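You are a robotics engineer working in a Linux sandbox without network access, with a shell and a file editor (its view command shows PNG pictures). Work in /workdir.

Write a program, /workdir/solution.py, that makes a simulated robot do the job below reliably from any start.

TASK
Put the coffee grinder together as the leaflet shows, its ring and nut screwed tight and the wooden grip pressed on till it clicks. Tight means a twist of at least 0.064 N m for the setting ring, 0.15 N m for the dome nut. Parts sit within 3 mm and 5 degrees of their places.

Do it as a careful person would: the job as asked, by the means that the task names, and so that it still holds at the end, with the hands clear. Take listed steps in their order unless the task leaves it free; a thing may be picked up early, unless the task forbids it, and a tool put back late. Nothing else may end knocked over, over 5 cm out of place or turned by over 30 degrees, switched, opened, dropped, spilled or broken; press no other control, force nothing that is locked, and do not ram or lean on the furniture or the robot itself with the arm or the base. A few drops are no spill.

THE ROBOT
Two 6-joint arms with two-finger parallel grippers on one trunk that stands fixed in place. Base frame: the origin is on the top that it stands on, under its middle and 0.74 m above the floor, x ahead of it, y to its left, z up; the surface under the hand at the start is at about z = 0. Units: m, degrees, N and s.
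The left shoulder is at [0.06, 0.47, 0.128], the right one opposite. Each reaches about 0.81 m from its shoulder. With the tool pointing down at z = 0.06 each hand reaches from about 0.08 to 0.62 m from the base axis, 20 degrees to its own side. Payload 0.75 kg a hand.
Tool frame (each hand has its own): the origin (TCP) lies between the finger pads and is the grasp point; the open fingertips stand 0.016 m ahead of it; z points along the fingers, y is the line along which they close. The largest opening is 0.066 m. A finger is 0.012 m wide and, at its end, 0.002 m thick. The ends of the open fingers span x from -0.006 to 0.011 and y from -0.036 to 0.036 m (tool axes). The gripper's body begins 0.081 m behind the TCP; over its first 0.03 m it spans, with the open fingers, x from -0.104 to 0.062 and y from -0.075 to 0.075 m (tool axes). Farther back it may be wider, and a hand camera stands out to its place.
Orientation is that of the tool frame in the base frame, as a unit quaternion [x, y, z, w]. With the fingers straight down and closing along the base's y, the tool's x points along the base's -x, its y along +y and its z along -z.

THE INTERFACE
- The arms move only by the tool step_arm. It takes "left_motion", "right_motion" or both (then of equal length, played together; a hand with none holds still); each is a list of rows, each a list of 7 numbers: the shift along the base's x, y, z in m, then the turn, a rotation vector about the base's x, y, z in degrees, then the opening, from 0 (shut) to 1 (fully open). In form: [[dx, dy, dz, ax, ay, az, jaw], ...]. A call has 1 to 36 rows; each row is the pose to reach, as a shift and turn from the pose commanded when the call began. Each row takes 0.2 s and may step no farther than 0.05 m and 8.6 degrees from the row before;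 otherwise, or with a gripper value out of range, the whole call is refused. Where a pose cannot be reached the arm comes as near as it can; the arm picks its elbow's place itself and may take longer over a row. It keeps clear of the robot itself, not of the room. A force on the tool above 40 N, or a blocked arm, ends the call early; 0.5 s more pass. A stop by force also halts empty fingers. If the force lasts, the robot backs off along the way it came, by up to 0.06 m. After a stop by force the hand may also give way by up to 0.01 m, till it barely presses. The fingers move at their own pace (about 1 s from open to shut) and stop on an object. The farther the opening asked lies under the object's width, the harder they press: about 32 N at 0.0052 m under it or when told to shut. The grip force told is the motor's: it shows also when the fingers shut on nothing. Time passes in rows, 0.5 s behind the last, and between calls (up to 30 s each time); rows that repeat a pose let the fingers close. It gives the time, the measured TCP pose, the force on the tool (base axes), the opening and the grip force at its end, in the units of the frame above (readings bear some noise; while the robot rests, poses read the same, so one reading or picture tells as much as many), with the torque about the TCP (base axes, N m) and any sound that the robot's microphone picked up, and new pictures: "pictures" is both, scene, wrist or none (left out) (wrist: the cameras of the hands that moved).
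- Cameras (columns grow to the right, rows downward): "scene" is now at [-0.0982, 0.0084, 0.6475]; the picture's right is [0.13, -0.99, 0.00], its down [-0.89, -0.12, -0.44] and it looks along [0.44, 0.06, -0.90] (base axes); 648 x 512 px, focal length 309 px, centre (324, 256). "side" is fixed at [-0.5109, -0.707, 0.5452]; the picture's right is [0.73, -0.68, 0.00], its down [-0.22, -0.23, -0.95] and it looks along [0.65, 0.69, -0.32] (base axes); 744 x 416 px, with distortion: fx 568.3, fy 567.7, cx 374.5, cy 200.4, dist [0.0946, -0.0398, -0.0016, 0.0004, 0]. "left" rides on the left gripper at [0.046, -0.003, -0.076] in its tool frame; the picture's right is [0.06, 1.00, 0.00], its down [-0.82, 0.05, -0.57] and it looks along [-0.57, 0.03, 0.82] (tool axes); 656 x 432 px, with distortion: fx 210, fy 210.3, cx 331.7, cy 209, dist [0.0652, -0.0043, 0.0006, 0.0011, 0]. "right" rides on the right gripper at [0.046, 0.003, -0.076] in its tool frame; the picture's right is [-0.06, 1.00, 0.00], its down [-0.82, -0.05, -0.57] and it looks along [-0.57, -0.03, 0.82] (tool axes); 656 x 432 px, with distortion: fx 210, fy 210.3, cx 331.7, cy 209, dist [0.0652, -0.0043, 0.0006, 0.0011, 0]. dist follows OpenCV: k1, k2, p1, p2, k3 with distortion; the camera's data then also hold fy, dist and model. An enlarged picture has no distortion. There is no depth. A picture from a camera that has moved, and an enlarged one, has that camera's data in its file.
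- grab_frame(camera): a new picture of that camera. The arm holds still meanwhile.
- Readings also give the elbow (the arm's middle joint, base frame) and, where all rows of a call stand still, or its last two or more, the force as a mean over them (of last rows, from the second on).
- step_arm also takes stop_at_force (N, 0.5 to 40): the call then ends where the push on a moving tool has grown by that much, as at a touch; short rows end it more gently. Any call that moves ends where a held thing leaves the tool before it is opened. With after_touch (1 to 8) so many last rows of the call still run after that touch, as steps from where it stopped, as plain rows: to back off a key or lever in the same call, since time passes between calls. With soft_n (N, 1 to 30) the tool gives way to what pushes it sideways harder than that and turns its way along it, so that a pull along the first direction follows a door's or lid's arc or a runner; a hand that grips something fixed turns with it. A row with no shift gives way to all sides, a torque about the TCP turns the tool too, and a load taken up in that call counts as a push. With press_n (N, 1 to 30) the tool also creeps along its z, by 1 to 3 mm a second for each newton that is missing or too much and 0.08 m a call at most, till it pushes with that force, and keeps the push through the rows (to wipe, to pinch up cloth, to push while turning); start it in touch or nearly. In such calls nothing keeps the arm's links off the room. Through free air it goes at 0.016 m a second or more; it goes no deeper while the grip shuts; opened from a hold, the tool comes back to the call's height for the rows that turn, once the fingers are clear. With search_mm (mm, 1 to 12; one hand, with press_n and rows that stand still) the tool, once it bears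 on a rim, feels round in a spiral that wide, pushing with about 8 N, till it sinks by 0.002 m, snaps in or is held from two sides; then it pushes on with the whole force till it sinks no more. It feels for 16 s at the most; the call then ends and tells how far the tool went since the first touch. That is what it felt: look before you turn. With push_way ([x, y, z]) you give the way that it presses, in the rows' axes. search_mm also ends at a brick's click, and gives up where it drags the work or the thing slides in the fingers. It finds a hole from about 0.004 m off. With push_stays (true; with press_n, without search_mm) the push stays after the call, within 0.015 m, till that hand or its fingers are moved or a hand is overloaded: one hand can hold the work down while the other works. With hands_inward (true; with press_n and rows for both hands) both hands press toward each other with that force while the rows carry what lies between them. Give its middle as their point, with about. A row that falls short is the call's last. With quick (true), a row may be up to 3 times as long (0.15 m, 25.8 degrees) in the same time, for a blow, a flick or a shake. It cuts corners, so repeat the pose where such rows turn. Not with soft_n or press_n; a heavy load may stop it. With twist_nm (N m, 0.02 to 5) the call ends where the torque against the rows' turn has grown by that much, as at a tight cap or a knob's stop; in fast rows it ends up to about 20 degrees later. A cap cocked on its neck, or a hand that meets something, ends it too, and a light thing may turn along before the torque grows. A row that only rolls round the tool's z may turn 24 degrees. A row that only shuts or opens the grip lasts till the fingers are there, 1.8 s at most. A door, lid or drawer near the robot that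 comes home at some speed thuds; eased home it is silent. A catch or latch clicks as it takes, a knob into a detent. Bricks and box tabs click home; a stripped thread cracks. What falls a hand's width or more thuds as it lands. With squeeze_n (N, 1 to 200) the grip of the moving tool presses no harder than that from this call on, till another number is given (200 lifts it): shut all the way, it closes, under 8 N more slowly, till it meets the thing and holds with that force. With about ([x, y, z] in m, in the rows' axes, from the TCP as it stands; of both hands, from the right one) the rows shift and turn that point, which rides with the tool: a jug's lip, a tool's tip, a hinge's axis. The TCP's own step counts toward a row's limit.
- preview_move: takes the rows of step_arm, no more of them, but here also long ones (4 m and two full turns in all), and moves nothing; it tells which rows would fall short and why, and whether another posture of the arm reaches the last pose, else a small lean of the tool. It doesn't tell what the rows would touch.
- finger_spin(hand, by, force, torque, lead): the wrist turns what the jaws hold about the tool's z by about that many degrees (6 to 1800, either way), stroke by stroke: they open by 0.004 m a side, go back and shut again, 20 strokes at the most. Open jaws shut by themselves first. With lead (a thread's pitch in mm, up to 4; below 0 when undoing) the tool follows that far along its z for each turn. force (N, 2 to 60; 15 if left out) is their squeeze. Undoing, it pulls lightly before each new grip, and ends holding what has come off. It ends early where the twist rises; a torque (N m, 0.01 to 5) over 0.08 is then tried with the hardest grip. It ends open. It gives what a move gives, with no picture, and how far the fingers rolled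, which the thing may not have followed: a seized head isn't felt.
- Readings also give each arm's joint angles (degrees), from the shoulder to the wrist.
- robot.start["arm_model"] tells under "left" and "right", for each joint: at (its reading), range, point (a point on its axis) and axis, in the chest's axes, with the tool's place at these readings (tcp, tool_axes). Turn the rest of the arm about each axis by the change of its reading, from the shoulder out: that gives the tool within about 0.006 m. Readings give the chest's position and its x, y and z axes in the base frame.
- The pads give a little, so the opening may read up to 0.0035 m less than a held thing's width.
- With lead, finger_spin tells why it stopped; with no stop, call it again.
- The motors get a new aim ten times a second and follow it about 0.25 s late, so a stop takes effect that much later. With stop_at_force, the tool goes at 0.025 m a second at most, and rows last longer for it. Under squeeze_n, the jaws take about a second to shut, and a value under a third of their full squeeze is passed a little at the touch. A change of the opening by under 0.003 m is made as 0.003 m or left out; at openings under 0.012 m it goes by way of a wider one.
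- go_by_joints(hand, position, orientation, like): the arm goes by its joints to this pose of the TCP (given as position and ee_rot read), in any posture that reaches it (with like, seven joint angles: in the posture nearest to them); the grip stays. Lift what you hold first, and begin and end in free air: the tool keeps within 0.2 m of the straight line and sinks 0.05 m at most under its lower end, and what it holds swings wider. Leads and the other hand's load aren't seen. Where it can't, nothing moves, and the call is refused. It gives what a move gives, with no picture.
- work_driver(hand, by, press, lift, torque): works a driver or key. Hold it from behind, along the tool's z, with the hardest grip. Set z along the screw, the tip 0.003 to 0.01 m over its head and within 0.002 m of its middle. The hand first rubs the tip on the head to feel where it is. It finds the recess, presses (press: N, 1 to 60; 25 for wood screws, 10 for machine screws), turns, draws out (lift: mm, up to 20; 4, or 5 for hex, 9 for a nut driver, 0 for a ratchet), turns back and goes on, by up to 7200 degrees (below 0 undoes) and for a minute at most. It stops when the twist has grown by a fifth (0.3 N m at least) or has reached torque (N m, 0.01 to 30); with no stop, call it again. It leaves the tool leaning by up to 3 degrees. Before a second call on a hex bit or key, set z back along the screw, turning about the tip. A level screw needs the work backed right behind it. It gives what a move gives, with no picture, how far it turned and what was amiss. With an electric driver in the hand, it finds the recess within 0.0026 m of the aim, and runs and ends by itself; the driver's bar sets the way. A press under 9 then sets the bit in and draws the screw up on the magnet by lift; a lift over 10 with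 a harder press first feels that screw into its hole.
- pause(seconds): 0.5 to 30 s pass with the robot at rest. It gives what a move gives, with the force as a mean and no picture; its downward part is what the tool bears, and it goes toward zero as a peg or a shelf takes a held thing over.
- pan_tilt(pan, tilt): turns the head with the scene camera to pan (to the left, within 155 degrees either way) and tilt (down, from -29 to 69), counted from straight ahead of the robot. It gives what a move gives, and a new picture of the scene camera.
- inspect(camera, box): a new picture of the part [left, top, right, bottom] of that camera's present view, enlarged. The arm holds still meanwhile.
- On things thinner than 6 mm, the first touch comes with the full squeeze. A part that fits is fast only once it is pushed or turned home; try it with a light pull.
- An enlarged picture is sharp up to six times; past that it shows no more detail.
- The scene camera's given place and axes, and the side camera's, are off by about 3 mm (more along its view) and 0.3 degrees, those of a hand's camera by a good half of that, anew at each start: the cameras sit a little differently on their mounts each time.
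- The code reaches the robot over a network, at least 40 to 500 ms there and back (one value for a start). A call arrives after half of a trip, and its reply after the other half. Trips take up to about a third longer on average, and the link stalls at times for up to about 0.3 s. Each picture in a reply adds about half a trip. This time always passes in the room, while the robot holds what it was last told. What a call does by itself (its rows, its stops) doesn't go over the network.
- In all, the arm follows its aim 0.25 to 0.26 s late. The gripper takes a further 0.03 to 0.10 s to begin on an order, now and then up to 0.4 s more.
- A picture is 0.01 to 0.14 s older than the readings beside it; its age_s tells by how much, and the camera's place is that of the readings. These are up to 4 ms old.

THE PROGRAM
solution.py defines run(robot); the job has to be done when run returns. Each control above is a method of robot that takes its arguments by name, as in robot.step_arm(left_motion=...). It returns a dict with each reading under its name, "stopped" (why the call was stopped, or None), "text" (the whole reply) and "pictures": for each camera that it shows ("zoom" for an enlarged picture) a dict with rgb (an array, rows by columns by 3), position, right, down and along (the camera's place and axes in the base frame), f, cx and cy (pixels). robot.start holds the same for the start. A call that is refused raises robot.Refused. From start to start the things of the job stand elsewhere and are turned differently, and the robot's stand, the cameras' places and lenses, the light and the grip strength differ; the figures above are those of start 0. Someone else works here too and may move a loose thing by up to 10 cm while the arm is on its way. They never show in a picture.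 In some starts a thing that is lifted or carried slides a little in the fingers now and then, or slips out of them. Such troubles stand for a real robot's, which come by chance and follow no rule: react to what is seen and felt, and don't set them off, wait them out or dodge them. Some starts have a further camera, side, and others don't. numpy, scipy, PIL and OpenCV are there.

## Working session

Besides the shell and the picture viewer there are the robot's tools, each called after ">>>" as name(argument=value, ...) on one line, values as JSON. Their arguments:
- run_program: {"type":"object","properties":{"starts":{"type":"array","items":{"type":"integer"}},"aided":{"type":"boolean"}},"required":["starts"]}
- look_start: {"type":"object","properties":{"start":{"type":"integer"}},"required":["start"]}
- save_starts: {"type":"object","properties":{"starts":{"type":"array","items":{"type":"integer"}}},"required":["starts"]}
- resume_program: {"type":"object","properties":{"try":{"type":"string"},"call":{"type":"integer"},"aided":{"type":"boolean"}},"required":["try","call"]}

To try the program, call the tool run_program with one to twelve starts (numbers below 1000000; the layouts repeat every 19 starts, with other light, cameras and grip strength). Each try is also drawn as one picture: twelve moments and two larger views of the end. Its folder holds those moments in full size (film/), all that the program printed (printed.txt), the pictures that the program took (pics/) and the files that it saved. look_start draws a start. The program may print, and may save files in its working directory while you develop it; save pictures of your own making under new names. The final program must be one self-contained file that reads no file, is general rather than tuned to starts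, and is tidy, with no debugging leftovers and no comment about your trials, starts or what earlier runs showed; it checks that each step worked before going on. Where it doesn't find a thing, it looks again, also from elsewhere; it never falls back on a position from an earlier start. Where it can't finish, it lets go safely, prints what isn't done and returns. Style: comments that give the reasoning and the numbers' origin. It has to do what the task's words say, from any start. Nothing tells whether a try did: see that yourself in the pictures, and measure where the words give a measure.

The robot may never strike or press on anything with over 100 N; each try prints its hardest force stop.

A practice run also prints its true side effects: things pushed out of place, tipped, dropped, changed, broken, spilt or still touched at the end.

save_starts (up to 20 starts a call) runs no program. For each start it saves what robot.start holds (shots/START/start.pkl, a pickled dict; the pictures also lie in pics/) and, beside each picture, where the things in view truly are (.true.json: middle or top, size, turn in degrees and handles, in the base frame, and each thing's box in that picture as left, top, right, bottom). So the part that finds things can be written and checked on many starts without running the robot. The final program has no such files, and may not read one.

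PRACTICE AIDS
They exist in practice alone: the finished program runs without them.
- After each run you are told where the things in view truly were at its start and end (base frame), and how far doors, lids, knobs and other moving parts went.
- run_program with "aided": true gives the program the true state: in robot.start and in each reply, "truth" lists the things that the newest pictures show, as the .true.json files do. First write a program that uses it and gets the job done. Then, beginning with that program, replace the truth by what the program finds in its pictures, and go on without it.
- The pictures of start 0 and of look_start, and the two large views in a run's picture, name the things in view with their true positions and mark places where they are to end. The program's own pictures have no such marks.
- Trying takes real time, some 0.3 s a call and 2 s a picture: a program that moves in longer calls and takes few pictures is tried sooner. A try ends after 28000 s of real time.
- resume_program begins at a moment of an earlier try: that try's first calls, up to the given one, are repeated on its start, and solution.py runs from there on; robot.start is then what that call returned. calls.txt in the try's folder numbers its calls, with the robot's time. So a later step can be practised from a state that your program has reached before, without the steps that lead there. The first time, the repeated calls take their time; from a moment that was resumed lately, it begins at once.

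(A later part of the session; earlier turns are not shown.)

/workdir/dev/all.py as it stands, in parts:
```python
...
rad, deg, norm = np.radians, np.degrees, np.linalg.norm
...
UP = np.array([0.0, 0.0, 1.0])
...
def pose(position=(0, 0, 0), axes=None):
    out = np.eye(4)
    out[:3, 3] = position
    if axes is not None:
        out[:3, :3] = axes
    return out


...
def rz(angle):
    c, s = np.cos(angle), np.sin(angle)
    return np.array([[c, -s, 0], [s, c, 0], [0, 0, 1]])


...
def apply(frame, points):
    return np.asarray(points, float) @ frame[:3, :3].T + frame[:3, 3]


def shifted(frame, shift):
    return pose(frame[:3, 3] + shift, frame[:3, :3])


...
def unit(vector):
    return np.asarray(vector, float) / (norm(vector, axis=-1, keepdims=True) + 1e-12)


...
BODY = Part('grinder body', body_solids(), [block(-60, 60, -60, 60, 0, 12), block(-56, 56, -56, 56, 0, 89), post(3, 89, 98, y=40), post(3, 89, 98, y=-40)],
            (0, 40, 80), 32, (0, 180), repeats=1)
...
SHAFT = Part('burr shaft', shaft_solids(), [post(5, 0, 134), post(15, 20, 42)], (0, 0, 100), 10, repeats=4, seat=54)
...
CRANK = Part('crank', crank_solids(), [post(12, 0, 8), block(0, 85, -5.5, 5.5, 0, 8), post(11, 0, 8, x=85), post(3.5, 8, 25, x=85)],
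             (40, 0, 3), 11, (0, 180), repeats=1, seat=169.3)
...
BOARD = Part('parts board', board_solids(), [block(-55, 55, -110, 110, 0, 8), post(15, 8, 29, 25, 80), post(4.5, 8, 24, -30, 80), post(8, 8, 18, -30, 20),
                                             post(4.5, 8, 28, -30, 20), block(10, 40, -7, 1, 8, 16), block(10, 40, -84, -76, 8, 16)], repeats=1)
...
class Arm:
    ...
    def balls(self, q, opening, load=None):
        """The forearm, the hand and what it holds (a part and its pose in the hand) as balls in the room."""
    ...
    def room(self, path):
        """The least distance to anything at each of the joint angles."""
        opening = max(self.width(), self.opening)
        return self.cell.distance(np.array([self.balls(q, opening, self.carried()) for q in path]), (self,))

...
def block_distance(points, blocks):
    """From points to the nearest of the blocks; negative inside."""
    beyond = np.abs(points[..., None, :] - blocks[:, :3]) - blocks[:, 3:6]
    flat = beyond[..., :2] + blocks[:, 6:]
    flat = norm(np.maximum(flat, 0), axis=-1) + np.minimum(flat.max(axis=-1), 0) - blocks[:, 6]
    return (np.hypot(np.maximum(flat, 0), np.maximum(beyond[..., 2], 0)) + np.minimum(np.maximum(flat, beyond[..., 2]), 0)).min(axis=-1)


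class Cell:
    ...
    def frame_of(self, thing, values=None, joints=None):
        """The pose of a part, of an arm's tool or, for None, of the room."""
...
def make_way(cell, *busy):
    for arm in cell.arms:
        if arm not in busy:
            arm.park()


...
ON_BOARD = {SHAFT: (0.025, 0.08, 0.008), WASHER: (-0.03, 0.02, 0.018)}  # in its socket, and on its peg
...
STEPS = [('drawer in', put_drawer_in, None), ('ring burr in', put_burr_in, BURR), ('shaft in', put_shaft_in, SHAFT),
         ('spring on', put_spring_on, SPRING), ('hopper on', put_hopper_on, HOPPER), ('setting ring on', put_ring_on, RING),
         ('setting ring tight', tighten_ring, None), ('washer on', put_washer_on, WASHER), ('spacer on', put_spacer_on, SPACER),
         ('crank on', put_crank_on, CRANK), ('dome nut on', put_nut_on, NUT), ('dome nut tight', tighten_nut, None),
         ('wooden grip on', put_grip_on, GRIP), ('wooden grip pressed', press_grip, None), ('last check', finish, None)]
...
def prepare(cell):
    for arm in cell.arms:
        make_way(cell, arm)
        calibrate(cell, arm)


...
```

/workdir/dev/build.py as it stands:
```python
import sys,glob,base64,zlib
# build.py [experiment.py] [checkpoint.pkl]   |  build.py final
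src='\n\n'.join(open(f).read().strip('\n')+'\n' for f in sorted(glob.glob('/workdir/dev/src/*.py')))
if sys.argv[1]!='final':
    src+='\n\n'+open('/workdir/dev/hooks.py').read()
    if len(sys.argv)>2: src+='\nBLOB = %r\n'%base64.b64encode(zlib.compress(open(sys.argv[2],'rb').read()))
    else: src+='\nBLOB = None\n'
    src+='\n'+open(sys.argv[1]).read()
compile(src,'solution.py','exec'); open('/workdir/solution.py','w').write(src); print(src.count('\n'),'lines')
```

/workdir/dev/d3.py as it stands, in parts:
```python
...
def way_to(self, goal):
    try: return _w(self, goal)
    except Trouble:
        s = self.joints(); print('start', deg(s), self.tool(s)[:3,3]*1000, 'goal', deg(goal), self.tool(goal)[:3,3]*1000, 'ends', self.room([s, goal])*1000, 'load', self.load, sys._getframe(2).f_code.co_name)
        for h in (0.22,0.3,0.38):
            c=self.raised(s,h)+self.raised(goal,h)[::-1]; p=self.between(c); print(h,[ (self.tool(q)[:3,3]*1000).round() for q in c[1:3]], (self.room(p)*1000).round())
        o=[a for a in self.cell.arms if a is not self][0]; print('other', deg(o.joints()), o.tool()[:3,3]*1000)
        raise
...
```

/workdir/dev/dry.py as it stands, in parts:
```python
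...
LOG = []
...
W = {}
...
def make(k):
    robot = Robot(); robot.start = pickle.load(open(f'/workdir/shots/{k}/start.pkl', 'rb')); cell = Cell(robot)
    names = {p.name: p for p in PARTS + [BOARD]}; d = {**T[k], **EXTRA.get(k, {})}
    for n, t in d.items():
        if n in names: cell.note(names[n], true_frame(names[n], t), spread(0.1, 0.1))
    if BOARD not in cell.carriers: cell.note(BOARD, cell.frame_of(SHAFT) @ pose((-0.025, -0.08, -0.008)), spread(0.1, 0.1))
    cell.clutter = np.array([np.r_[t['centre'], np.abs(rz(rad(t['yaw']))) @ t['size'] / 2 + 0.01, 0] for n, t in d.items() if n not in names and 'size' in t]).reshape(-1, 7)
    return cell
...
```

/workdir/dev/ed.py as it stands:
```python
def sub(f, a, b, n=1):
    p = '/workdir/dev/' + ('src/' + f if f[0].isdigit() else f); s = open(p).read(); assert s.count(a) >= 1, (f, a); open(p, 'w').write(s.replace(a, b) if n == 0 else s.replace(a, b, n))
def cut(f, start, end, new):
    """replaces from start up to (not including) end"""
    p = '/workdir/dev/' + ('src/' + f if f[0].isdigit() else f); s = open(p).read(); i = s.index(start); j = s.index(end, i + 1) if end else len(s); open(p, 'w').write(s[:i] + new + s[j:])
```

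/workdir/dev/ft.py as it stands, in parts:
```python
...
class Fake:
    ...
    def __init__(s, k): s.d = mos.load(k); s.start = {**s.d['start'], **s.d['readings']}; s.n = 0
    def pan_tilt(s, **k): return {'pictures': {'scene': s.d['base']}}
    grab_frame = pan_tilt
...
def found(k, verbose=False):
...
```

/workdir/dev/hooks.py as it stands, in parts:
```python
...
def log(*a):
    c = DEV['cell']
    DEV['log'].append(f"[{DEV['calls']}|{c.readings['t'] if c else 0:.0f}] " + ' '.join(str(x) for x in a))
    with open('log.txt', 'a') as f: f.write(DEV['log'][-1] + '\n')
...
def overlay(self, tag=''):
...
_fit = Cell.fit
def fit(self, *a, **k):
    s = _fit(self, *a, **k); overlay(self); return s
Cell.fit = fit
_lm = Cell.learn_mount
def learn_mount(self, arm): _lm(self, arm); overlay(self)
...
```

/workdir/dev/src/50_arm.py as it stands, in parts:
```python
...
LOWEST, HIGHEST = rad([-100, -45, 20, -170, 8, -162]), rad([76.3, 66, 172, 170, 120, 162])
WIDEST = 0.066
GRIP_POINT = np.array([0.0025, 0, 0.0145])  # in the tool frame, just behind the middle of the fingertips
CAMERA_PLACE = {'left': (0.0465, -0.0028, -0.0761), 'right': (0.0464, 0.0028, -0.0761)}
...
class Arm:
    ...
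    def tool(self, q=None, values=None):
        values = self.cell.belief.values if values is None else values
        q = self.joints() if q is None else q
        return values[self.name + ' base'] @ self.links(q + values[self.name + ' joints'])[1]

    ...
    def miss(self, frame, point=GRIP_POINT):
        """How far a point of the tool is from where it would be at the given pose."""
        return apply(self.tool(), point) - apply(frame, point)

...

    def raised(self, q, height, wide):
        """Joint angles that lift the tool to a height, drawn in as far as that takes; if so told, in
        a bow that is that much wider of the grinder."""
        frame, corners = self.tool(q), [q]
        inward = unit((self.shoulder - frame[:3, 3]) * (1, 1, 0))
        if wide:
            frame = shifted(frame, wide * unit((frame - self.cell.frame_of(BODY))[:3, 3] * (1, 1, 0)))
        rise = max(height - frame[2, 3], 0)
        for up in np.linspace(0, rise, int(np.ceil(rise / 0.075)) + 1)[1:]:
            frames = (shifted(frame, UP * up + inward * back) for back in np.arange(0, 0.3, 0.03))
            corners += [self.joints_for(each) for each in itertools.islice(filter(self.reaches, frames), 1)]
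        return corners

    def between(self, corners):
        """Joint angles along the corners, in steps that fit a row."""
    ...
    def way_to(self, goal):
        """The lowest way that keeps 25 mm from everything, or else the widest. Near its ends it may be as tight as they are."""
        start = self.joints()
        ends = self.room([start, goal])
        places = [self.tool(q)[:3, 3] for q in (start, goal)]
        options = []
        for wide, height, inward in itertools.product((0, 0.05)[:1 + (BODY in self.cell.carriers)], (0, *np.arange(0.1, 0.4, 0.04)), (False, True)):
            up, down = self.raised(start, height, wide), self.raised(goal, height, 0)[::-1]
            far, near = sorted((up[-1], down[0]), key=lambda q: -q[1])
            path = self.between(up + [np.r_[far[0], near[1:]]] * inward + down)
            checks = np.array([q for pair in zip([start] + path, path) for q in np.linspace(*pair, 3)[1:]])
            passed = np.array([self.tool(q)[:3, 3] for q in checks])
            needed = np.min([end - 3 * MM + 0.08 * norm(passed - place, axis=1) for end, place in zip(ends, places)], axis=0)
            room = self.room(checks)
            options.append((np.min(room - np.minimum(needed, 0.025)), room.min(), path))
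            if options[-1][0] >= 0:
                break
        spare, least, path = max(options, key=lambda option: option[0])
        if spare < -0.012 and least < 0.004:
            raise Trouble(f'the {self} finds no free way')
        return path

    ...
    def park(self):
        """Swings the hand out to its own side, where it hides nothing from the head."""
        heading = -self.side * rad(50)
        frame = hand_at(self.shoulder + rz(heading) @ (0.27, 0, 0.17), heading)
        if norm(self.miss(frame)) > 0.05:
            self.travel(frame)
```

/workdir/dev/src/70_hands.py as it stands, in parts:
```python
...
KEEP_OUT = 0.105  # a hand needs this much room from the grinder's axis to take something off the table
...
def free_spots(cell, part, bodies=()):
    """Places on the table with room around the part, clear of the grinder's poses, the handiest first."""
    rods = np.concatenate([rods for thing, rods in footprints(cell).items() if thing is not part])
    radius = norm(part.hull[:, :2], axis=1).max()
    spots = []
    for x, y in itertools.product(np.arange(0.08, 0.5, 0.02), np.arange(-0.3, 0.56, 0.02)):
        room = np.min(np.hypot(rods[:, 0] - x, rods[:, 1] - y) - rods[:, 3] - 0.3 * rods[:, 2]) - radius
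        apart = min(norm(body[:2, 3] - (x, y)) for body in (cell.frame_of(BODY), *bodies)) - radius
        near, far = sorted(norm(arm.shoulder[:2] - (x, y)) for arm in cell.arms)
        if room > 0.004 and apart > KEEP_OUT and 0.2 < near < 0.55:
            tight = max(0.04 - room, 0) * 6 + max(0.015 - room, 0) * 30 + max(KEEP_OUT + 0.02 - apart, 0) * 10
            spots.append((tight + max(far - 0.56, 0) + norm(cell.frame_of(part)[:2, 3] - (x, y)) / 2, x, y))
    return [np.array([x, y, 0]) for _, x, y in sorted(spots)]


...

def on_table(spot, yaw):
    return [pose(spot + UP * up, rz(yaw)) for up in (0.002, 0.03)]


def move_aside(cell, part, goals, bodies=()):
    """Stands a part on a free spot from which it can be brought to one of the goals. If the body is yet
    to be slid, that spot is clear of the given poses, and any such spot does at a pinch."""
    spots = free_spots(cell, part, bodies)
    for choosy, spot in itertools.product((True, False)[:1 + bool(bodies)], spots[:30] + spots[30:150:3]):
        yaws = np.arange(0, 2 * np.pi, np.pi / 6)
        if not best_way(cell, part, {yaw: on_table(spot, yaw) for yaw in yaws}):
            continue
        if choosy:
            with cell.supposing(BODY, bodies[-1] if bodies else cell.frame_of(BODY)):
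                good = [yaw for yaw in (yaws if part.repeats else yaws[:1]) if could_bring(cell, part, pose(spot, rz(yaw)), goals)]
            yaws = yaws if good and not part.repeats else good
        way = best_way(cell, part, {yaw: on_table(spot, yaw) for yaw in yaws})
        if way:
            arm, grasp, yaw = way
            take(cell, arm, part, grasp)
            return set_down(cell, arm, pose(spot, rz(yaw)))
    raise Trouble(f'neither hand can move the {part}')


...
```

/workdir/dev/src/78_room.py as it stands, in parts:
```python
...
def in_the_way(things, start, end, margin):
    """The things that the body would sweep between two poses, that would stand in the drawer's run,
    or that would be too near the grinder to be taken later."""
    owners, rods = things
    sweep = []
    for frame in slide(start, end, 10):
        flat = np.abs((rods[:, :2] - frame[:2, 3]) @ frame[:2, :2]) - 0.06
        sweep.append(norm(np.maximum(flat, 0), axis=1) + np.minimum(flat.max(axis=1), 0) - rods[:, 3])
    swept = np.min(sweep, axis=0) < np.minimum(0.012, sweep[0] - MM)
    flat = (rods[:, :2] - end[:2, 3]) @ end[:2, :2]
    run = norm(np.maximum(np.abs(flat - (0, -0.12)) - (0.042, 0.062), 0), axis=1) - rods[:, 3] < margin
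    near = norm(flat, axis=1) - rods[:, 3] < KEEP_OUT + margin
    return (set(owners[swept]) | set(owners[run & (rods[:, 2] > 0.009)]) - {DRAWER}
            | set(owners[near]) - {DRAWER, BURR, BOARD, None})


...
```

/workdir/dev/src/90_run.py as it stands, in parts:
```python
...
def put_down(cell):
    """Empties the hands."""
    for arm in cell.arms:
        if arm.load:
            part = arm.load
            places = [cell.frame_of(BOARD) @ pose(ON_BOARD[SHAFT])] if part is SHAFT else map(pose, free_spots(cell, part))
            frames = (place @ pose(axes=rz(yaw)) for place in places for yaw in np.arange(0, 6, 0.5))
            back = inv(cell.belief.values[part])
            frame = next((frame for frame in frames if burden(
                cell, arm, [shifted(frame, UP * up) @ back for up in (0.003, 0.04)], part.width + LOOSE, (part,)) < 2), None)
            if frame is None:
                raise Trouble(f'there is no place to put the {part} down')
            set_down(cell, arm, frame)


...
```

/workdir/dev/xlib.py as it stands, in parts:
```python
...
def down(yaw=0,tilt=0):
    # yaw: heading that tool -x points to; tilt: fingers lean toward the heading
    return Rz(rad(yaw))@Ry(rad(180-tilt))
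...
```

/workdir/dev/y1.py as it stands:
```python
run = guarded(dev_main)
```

```bash
cd /workdir/dev; python3 - <<'E'
from ed import *
sub('50_arm.py', "(0, *np.arange(0.1, 0.4, 0.04)), (False, True)):", "(0, *np.arange(0.1, 0.4, 0.04)), range(3)):")
sub('50_arm.py', "for wide, height, inward in itertools", "for wide, height, route in itertools")
sub('50_arm.py', "            path = self.between(up + [np.r_[far[0], near[1:]]] * inward + down)\n",
"""            # Straight across, or swinging round at the shorter reach, or folded up as when parked.
            across = [[], [np.r_[far[0], near[1:]]], [np.r_[q[0], FOLDED, q[5]] for q in (up[-1], down[0])]][route]
            path = self.between(up + across + down)
""")
sub('50_arm.py', "WIDEST = 0.066\n", "FOLDED = rad([-14.5, 89.3, 0, 105.2])  # the middle joints when the hand is high and near its shoulder\nWIDEST = 0.066\n")
cut('50_arm.py', "        heading = -self.side * rad(50)\n", "        if norm(self.miss(frame)) > 0.05:", "        frame = self.tool(np.r_[rad(-50), FOLDED, 0])\n")
sub('70_hands.py', "radius = norm(part.hull[:, :2], axis=1).max()", "radius = norm((part.hull - part.shape.middle)[:, :2], axis=1).max()")
cut('70_hands.py', "def on_table(", "def move_aside(", '''def stood(part, spot, yaw):
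    return pose(spot - rz(yaw) @ part.shape.middle * (1, 1, 0), rz(yaw))


def on_table(part, spot, yaws):
    return {yaw: [shifted(stood(part, spot, yaw), UP * up) for up in (0.002, 0.03)] for yaw in yaws}


''')
sub('70_hands.py', "{yaw: on_table(spot, yaw) for yaw in yaws}", "on_table(part, spot, yaws)", 0)
sub('70_hands.py', "pose(spot, rz(yaw))", "stood(part, spot, yaw)", 0)
sub('90_run.py', """            places = [cell.frame_of(BOARD) @ pose(ON_BOARD[SHAFT])] if part is SHAFT else map(pose, free_spots(cell, part))
            frames = (place @ pose(axes=rz(yaw)) for place in places for yaw in np.arange(0, 6, 0.5))
""", """            spots = [apply(cell.frame_of(BOARD), ON_BOARD[SHAFT])] if part is SHAFT else free_spots(cell, part)
            frames = (stood(part, spot, yaw) for spot in spots for yaw in np.arange(0, 6, 0.5))
""")
sub('78_room.py', "near = norm(flat, axis=1) - rods[:, 3] < KEEP_OUT + margin", "near = norm(flat, axis=1) - rods[:, 3] < KEEP_OUT + margin + 0.015 * (owners == CRANK)  # the hand lies across the crank")
E
(timeout 570 python3 dry.py 11 10 1 4 5 > d1.txt 2>&1 &  timeout 570 python3 dry.py 15 17 7 18 > d2.txt 2>&1; wait); cat d1.txt d2.txt; python3 ft.py 38 50 53 54
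```

```text
11 (0.29,0.05,8) body:l0 DRAG(0.31,0.07,-132) drawer:l15/ burr:l0 shaft:r30 spring:r30 hopper:l-15 ring:l0 washer:r30 spacer:l0 crank:l-15 nut:r30 pr0.2 grip:r15 pr0.2 | 563s cpu 13
10 (0.14,0.24,68) crank:r15 ASIDE(0.14,-0.20,120) nut:r-15 ASIDE(0.14,-0.04,60) body:l0 DRAG(0.21,0.09,88) drawer:l-15 burr:l0 shaft:l30 spring:l0 hopper:l0 ring:l0 washer:l0 spacer:l0 crank:r-30 ASIDE(0.14,-0.12,-120) crank:l45 nut:r30 pr0.1 grip:r0 pr0.1 SPINnut | 597s cpu 13
1 (0.33,0.19,117) body:l0 DRAG(0.29,0.05,157) drawer:l15 ASIDE(0.14,0.16,0) drawer:l-15/ burr:l0 shaft:r15 spring:r15 hopper:l30 ring:r30 washer:r15 spacer:l-30 crank:r15 nut:l15 pr0.1 grip:r-30 pr0.1 SPINnut | 625s cpu 17
4 (0.37,0.14,-82) crank:l-30 ASIDE(0.12,0.16,150) spacer:l-15 ASIDE(0.14,0.08,90) body:l0 DRAG(0.27,0.05,178) drawer:l-15 burr:l0 shaft:r15 spring:l0 hopper:l0 ring:l0 washer:r15 spacer:l30 crank:l30 nut:l15 pr0.1 grip:r15 pr0.1 SPINnut | 593s cpu 31
5 (0.32,0.03,-7) body:l0 DRAG(0.23,0.03,153) drawer:l-15 burr:l0 shaft:r15 spring:r15 hopper:l0 [tight 3 close_on] [tight 4 put_on] ring:r-30 washer:r15 spacer:r15 crank:r0 nut:l0 pr0.2 grip:l-30 pr0.2 SPINnut | 622s cpu 16
15 (0.20,0.21,178) spring:l-15 ASIDE(0.14,0.02,-150) ring:r15 ASIDE(0.28,-0.04,-120) body:l0 DRAG(0.21,0.13,178) drawer:l30 burr:l0 shaft:r30 spring:l-15 hopper:l15 ring:l0 washer:l15 spacer:l-15 crank:l15/ nut:l-15 pr0.1 grip:l0 pr0.1 SPINnut | 585s cpu 24
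17 (0.40,0.33,-29) burr:l-30 ASIDE(0.08,0.16,-30) hopper:l0 ASIDE(0.14,0.28,-60) ring:r-15 ASIDE(0.12,-0.10,60) body:l0 DRAG(0.23,0.11,-9) drawer:l-15/ burr:l-15 shaft:r30 spring:l0 hopper:l0 ring:r30 washer:l30 spacer:l0 crank:r15 nut:l0 pr0.1 grip:l-30 TROUBLE the left hand finds no free way | 578s cpu 37
7 (0.26,0.13,-19) drawer:l-15 burr:l0 shaft:r30 spring:l0 hopper:l30 ring:l0 washer:l45 spacer:l0 crank:r0 ASIDE(0.20,-0.10,60) crank:l0 nut:l30 pr0.3 grip:r45 pr0.3 | 548s cpu 8
18 (0.31,0.08,34) body:l0 DRAG(0.29,0.05,-146) drawer:l30/ burr:l0 shaft:r15 spring:r15 hopper:l15 ring:l0 washer:r15 spacer:r15 crank:r15 nut:r15 pr0.3 grip:l45 pr0.3 | 570s cpu 22Traceback (most recent call last):
  File "/workdir/dev/ft.py", line 36, in <module>
    cell = found(k, True); im = np.zeros((330, 660, 3), np.uint8)
  File "/workdir/dev/ft.py", line 22, in found
    try: G['survey'](cell)
         ~~~~~~~~~~~^^^^^^
  File "all.py", line 1602, in survey
    cell.head = Picture(cell.call('pan_tilt', pan=14, tilt=58)['pictures']['scene']).pose  # the whole table is in view
                        ~~~~~~~~~^^^^^^^^^^^^^^^^^^^^^^^^^^^^^
  File "all.py", line 927, in call
    self.snaps += 'snap' in reply['text']
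                            ~~~~~^^^^^^^^
KeyError: 'text'
```

```bash
cd /workdir/dev; sed -i "s/return {'pictures'/return {'text': '', 'pictures'/" ft.py; sed -i 's/self.raised(s,h)+self.raised(goal,h)/self.raised(s,h,0)+self.raised(goal,h,0)/; s/for q in c\[1:3\]/for q in c/' d3.py; python3 d3.py 17 | cut -c1-400 & python3 ft.py 38 50 53 54; wait
```

```text
38 body86!![-4.  5. -0.]-180 boar81 hopp78 draw78 shaf93 wash87 cran87 burr71 grip85 nut51/83 ring84 spac84 spri83 | 27 pics 5s 218 blocks
50 body82 boar75 hopp79 draw78 shaf89!![-4. -1. -0.]6 wash76 cran81!![ 2. -5. 21.]0 burr80 grip90 nut53/92 ring85 spac90 spri83 | 27 pics 5s 201 blocks
53 body89 boar60/32/77 hopp87 draw78 shaf94 wash85 cran85!![-3. -1. 14.]-0 burr85 grip92 nut57/91 ring86 spac89 spri93 | 29 pics 7s 213 blocks
54 body92 boar26/75 hopp86 draw84 shaf95 wash81 cran89 burr82 grip89 nut84 ring78 spac87 spri96 | 27 pics 6s 181 blocks
start [ 64.    7.7  80.7   0.1  91.7 139.8] [235.2 111.  225.8] goal [ 47.2  53.3  38.7 -29.3  94.5 -78.5] [508.6 129.3  76.3] ends [16.9 15.1] load None close_on
0.22 [array([235., 111., 226.]), array([461., 166., 220.]), array([485., 147., 148.]), array([509., 129.,  76.])] [13. 13. 12. 14. 21. 31. 42. 53. 65. 72. 76. 79. 81. 83. 81. 73. 68. 63. 56. 47. 38. 31. 27. 22. 15.  9.  6.  0.  3.  8. 15.]
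0.3 [array([235., 111., 226.]), array([235., 111., 300.]), array([437., 184., 300.]), array([461., 166., 225.]), array([485., 147., 151.]), array([509., 129.,  76.])] [ 52.  88.  87.  87.  86.  87.  88.  91.  96. 102. 104. 106. 109. 112. 116. 120. 111. 102.  93.  85.  77.  70.  62.  56.  49.  43.  37.  32.  26.   7.   6.   1.   3.   8.  15.]
0.38 [array([235., 111., 226.]), array([235., 111., 277.]), array([235., 111., 329.]), array([183., 219., 380.]), array([413., 202., 319.]), array([461., 166., 259.]), array([485., 147., 198.]), array([485., 147., 137.]), array([509., 129.,  76.])] [ 40.  66.  92. 117. 133. 149. 168. 189. 184. 180. 176. 173. 169. 166. 164. 161. 159. 157. 156. 155. 155. 156. 157. 153. 142. 132. 121. 112. 102.  93. 
   4.   3.   8.  15.]
other [-50.  -14.5  89.3  -0.  105.2  -0. ] [ 235.1 -678.7  312.4]
17 the left hand finds no free way (0.24,0.11,-9)
{'body': '(0.24,0.11,-9)', 'grip': '(0.51,0.14,-50)', 'board': '(0.30,-0.14,-112)'}
```

```bash
cd /workdir/dev; python3 - <<'E'
from ed import *
cut('50_arm.py', "    def raised(self", "        rise = max(", '''    def raised(self, q, height, bow):
        """Joint angles that lift the tool to a height, drawn in as far as that takes. It rises
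        straight (0), or in a bow toward the shoulder (1) or away from the grinder (2)."""
        frame, corners = self.tool(q), [q]
        inward = unit((self.shoulder - frame[:3, 3]) * (1, 1, 0))
        if bow:
            frame = shifted(frame, 0.05 * (inward if bow == 1 else unit((frame - self.cell.frame_of(BODY))[:3, 3] * (1, 1, 0))))
''')
sub('50_arm.py', "for wide, height, route in itertools.product((0, 0.05)[:1 + (BODY in self.cell.carriers)],", "for bow, height, route in itertools.product(range(2 + (BODY in self.cell.carriers)),")
sub('50_arm.py', "self.raised(start, height, wide), self.raised(goal, height, 0)", "self.raised(start, height, bow), self.raised(goal, height, bow)")
sub('hooks.py', "def fit(self, *a, **k):\n    s = _fit(self, *a, **k); overlay(self); return s", "def fit(self, *a, **k):\n    s = _fit(self, *a, **k)\n    if k.get('learn', True) or s > 0.5: overlay(self)\n    return s")
E
python3 dry.py 17 & python3 dry.py 15 5; wait
cat > d4.py <<'E'
# dry run with the found scene (real clutter)
import ft, dry, mos
from dry import *
for k in map(int, sys.argv[1:]):
    real = ft.found(k); LOG.clear(); W.clear(); t0=time.time(); cell = make(k % 19); cell.clutter = real.clutter
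    try:
        make_way(cell); prepare(cell)
        for name, step, part in STEPS: step(cell)
    except Trouble as t: log('TROUBLE', t)
    print(k, ' '.join(LOG), f"| {W['rows'] * 0.2:.0f}s cpu {time.time() - t0:.0f}", flush=True)
E
(timeout 450 python3 d4.py 38 43 47 48 50 > d1.txt 2>&1 &  timeout 450 python3 d4.py 40 45 53 54 56 > d2.txt 2>&1; wait); cat d1.txt d2.txt
```

```text
15 (0.20,0.21,178) spring:l-15 ASIDE(0.14,0.02,-150) ring:r15 ASIDE(0.28,-0.04,-120) body:l0 DRAG(0.21,0.13,178) drawer:l30 burr:l0 shaft:r30 spring:l-15 hopper:l15 ring:l0 washer:l15 spacer:l-15 crank:l15/ nut:l-15 pr0.1 grip:l0 pr0.1 SPINnut | 585s cpu 24
5 (0.32,0.03,-7) body:l0 DRAG(0.23,0.03,153) drawer:l-15 burr:l0 shaft:r15 spring:r15 hopper:l0 ring:r-30 washer:r15 spacer:r15 crank:r0 nut:l0 pr0.2 grip:l-30 pr0.2 SPINnut | 620s cpu 15
17 (0.40,0.33,-29) burr:l-30 ASIDE(0.08,0.16,-30) hopper:l0 ASIDE(0.14,0.28,-60) ring:r-15 ASIDE(0.12,-0.10,60) body:l0 DRAG(0.23,0.11,-9) drawer:l-15/ burr:l-15 shaft:r30 spring:l0 hopper:l0 ring:r30 washer:l30 spacer:l0 crank:r15 nut:l0 pr0.1 grip:l-30 TROUBLE the left hand finds no free way | 578s cpu 40
38 body:l0 DRAG(0.33,0.07,-43) drawer:l-15 burr:l-15 shaft:r30 spring:r30 hopper:l15 ring:l0 washer:l15 spacer:r45 crank:l30 nut:l0 pr0.3 grip:l30 pr0.3 | 555s cpu 63
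43 body:l0 DRAG(0.23,0.03,153) drawer:l-15 burr:l0 shaft:r15 spring:r15 hopper:l0 ring:r-30 washer:r15 spacer:r15 crank:r0 nut:l0 pr0.2 grip:l-30 pr0.2 SPINnut | 628s cpu 76
47 body:l0 DRAG(0.33,0.09,-124) drawer:l-15 burr:l0 shaft:r30 spring:l15 hopper:l0/ ring:l30 washer:l30 spacer:r30 crank:l15 nut:r30 pr0.3 grip:l15 pr0.3 SPINnut | 588s cpu 72
48 crank:r15 ASIDE(0.14,-0.20,120) nut:r-15 ASIDE(0.14,-0.04,60) body:l0 DRAG(0.21,0.09,88) drawer:l-15 burr:l0 shaft:l30 spring:l0 hopper:l0 ring:l0 washer:l0 spacer:l0 crank:r-30 ASIDE(0.14,-0.12,-120) crank:l45 nut:r30 pr0.1 grip:r0 pr0.1 SPINnut | 601s cpu 53
50 body:l0 DRAG(0.21,0.13,-178) drawer:l-15 burr:l0 shaft:r30 spring:l0 hopper:l0 ring:l-15 washer:l45 spacer:l0 crank:r-15 nut:l0 pr0.1 grip:l-30 pr0.1 SPINnut | 577s cpu 63
the spacer cannot be found
40 body:l0 DRAG(0.27,0.05,-151) drawer:l15 burr:l0 shaft:r15 spring:r15 hopper:l0 ring:r-30 washer:r15 spacer:r-30 crank:r-15 nut:r15 pr0.1 grip:r15 pr0.1 SPINnut | 606s cpu 74
the setting ring cannot be found
45 drawer:l-15 burr:l0 shaft:r30 spring:l0 hopper:l15 ring:l0 washer:l45 spacer:l0 crank:r0 ASIDE(0.20,-0.10,60) crank:l0 nut:l30 pr0.3 grip:r45 pr0.3 | 563s cpu 39
53 spring:l-15 ASIDE(0.14,0.02,-150) ring:r15 ASIDE(0.28,-0.04,-120) body:l0 DRAG(0.21,0.13,178) drawer:l15 burr:l0 shaft:r30 spring:l-15 hopper:l0 ring:l0 washer:l15 spacer:l-15 crank:l15/ nut:l-15 pr0.1 grip:l0 pr0.1 SPINnut | 590s cpu 67
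54 body:l0 DRAG(0.21,-0.03,146) drawer:l-15 burr:l0 shaft:r15 spring:r0 hopper:r30 ring:l15 washer:r0 spacer:r0 crank:r0 nut:r0 pl0.0 grip:r15 pl0.0 SPINnut | 573s cpu 55
56 body:l0 DRAG(0.29,0.05,-146) drawer:l30/ burr:l0 shaft:r15 spring:r15 hopper:l0 ring:l0 washer:r15 spacer:r15 crank:r15 nut:r15 pr0.3 grip:l45 pr0.3 | 581s cpu 57
```

```bash
cd /workdir/dev; cat > d5.py <<'E'
import dry
from dry import *
cell=make(17); arm=cell.left; print(cell.clutter*1000)
g=rad([47.2,53.3,38.7,-29.3,94.5,-78.5]); print(arm.tool(g)[:3,:3])
for bow in (0,1):
  c=arm.raised(g,0.22,bow); p=[g]+arm.between(c)
  for q in p[:5]:
    b=arm.balls(q,0.046); d=block_distance(b[:,:3],cell.clutter)-b[:,3]; k=d.argmin(); print(bow,arm.tool(q)[:3,3]*1000,round(d[k]*1000),b[k]*1000, arm.room([q])*1000)
E
python3 d5.py
```

```text
[[ 597.   393.   133.   110.2  221.7  142.5    0. ]
 [ 250.  -407.    46.    12.    40.    48.     0. ]
 [ 335.  -407.    46.    12.    40.    48.     0. ]]
[[ 0.5  0.8  0.3]
 [ 0.7 -0.6  0.4]
 [ 0.5 -0.  -0.9]]
0 [508.2 129.4  75.7] 15 [483.7 155.5  89.4   1. ] [9.8]
0 [497.2 137.4 112.5] 8 [486.7 163.6 103.1   0. ] [8.2]
0 [484.3 147.5 147.9] 3 [483.4 145.5 243.6  23. ] [3.]
0 [473.3 155.8 184.5] 0 [472.3 153.7 280.3  23. ] [0.4]
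0 [460.5 165.7 220. ] 6 [488.1 165.1 210.4   0. ] [11.9]
1 [508.2 129.4  75.7] 15 [483.7 155.5  89.4   1. ] [9.8]
1 [496.5 137.5 101.3] 8 [485.9 163.7  91.9   0. ] [8.9]
1 [483.1 147.6 125.5] 3 [482.2 145.7 221.2  23. ] [3.1]
1 [468.4 159.6 147.9] 1 [467.5 157.7 243.6  23. ] [0.7]
1 [470.9 158.  184.7] 1 [469.7 155.7 280.4  23. ] [0.7]
```

```bash
cd /workdir/dev; python3 build.py y1.py; python3 -m pyflakes ../solution.py 2>&1 | head
```

```text
2445 lines
python3.13: No module named pyflakes
```

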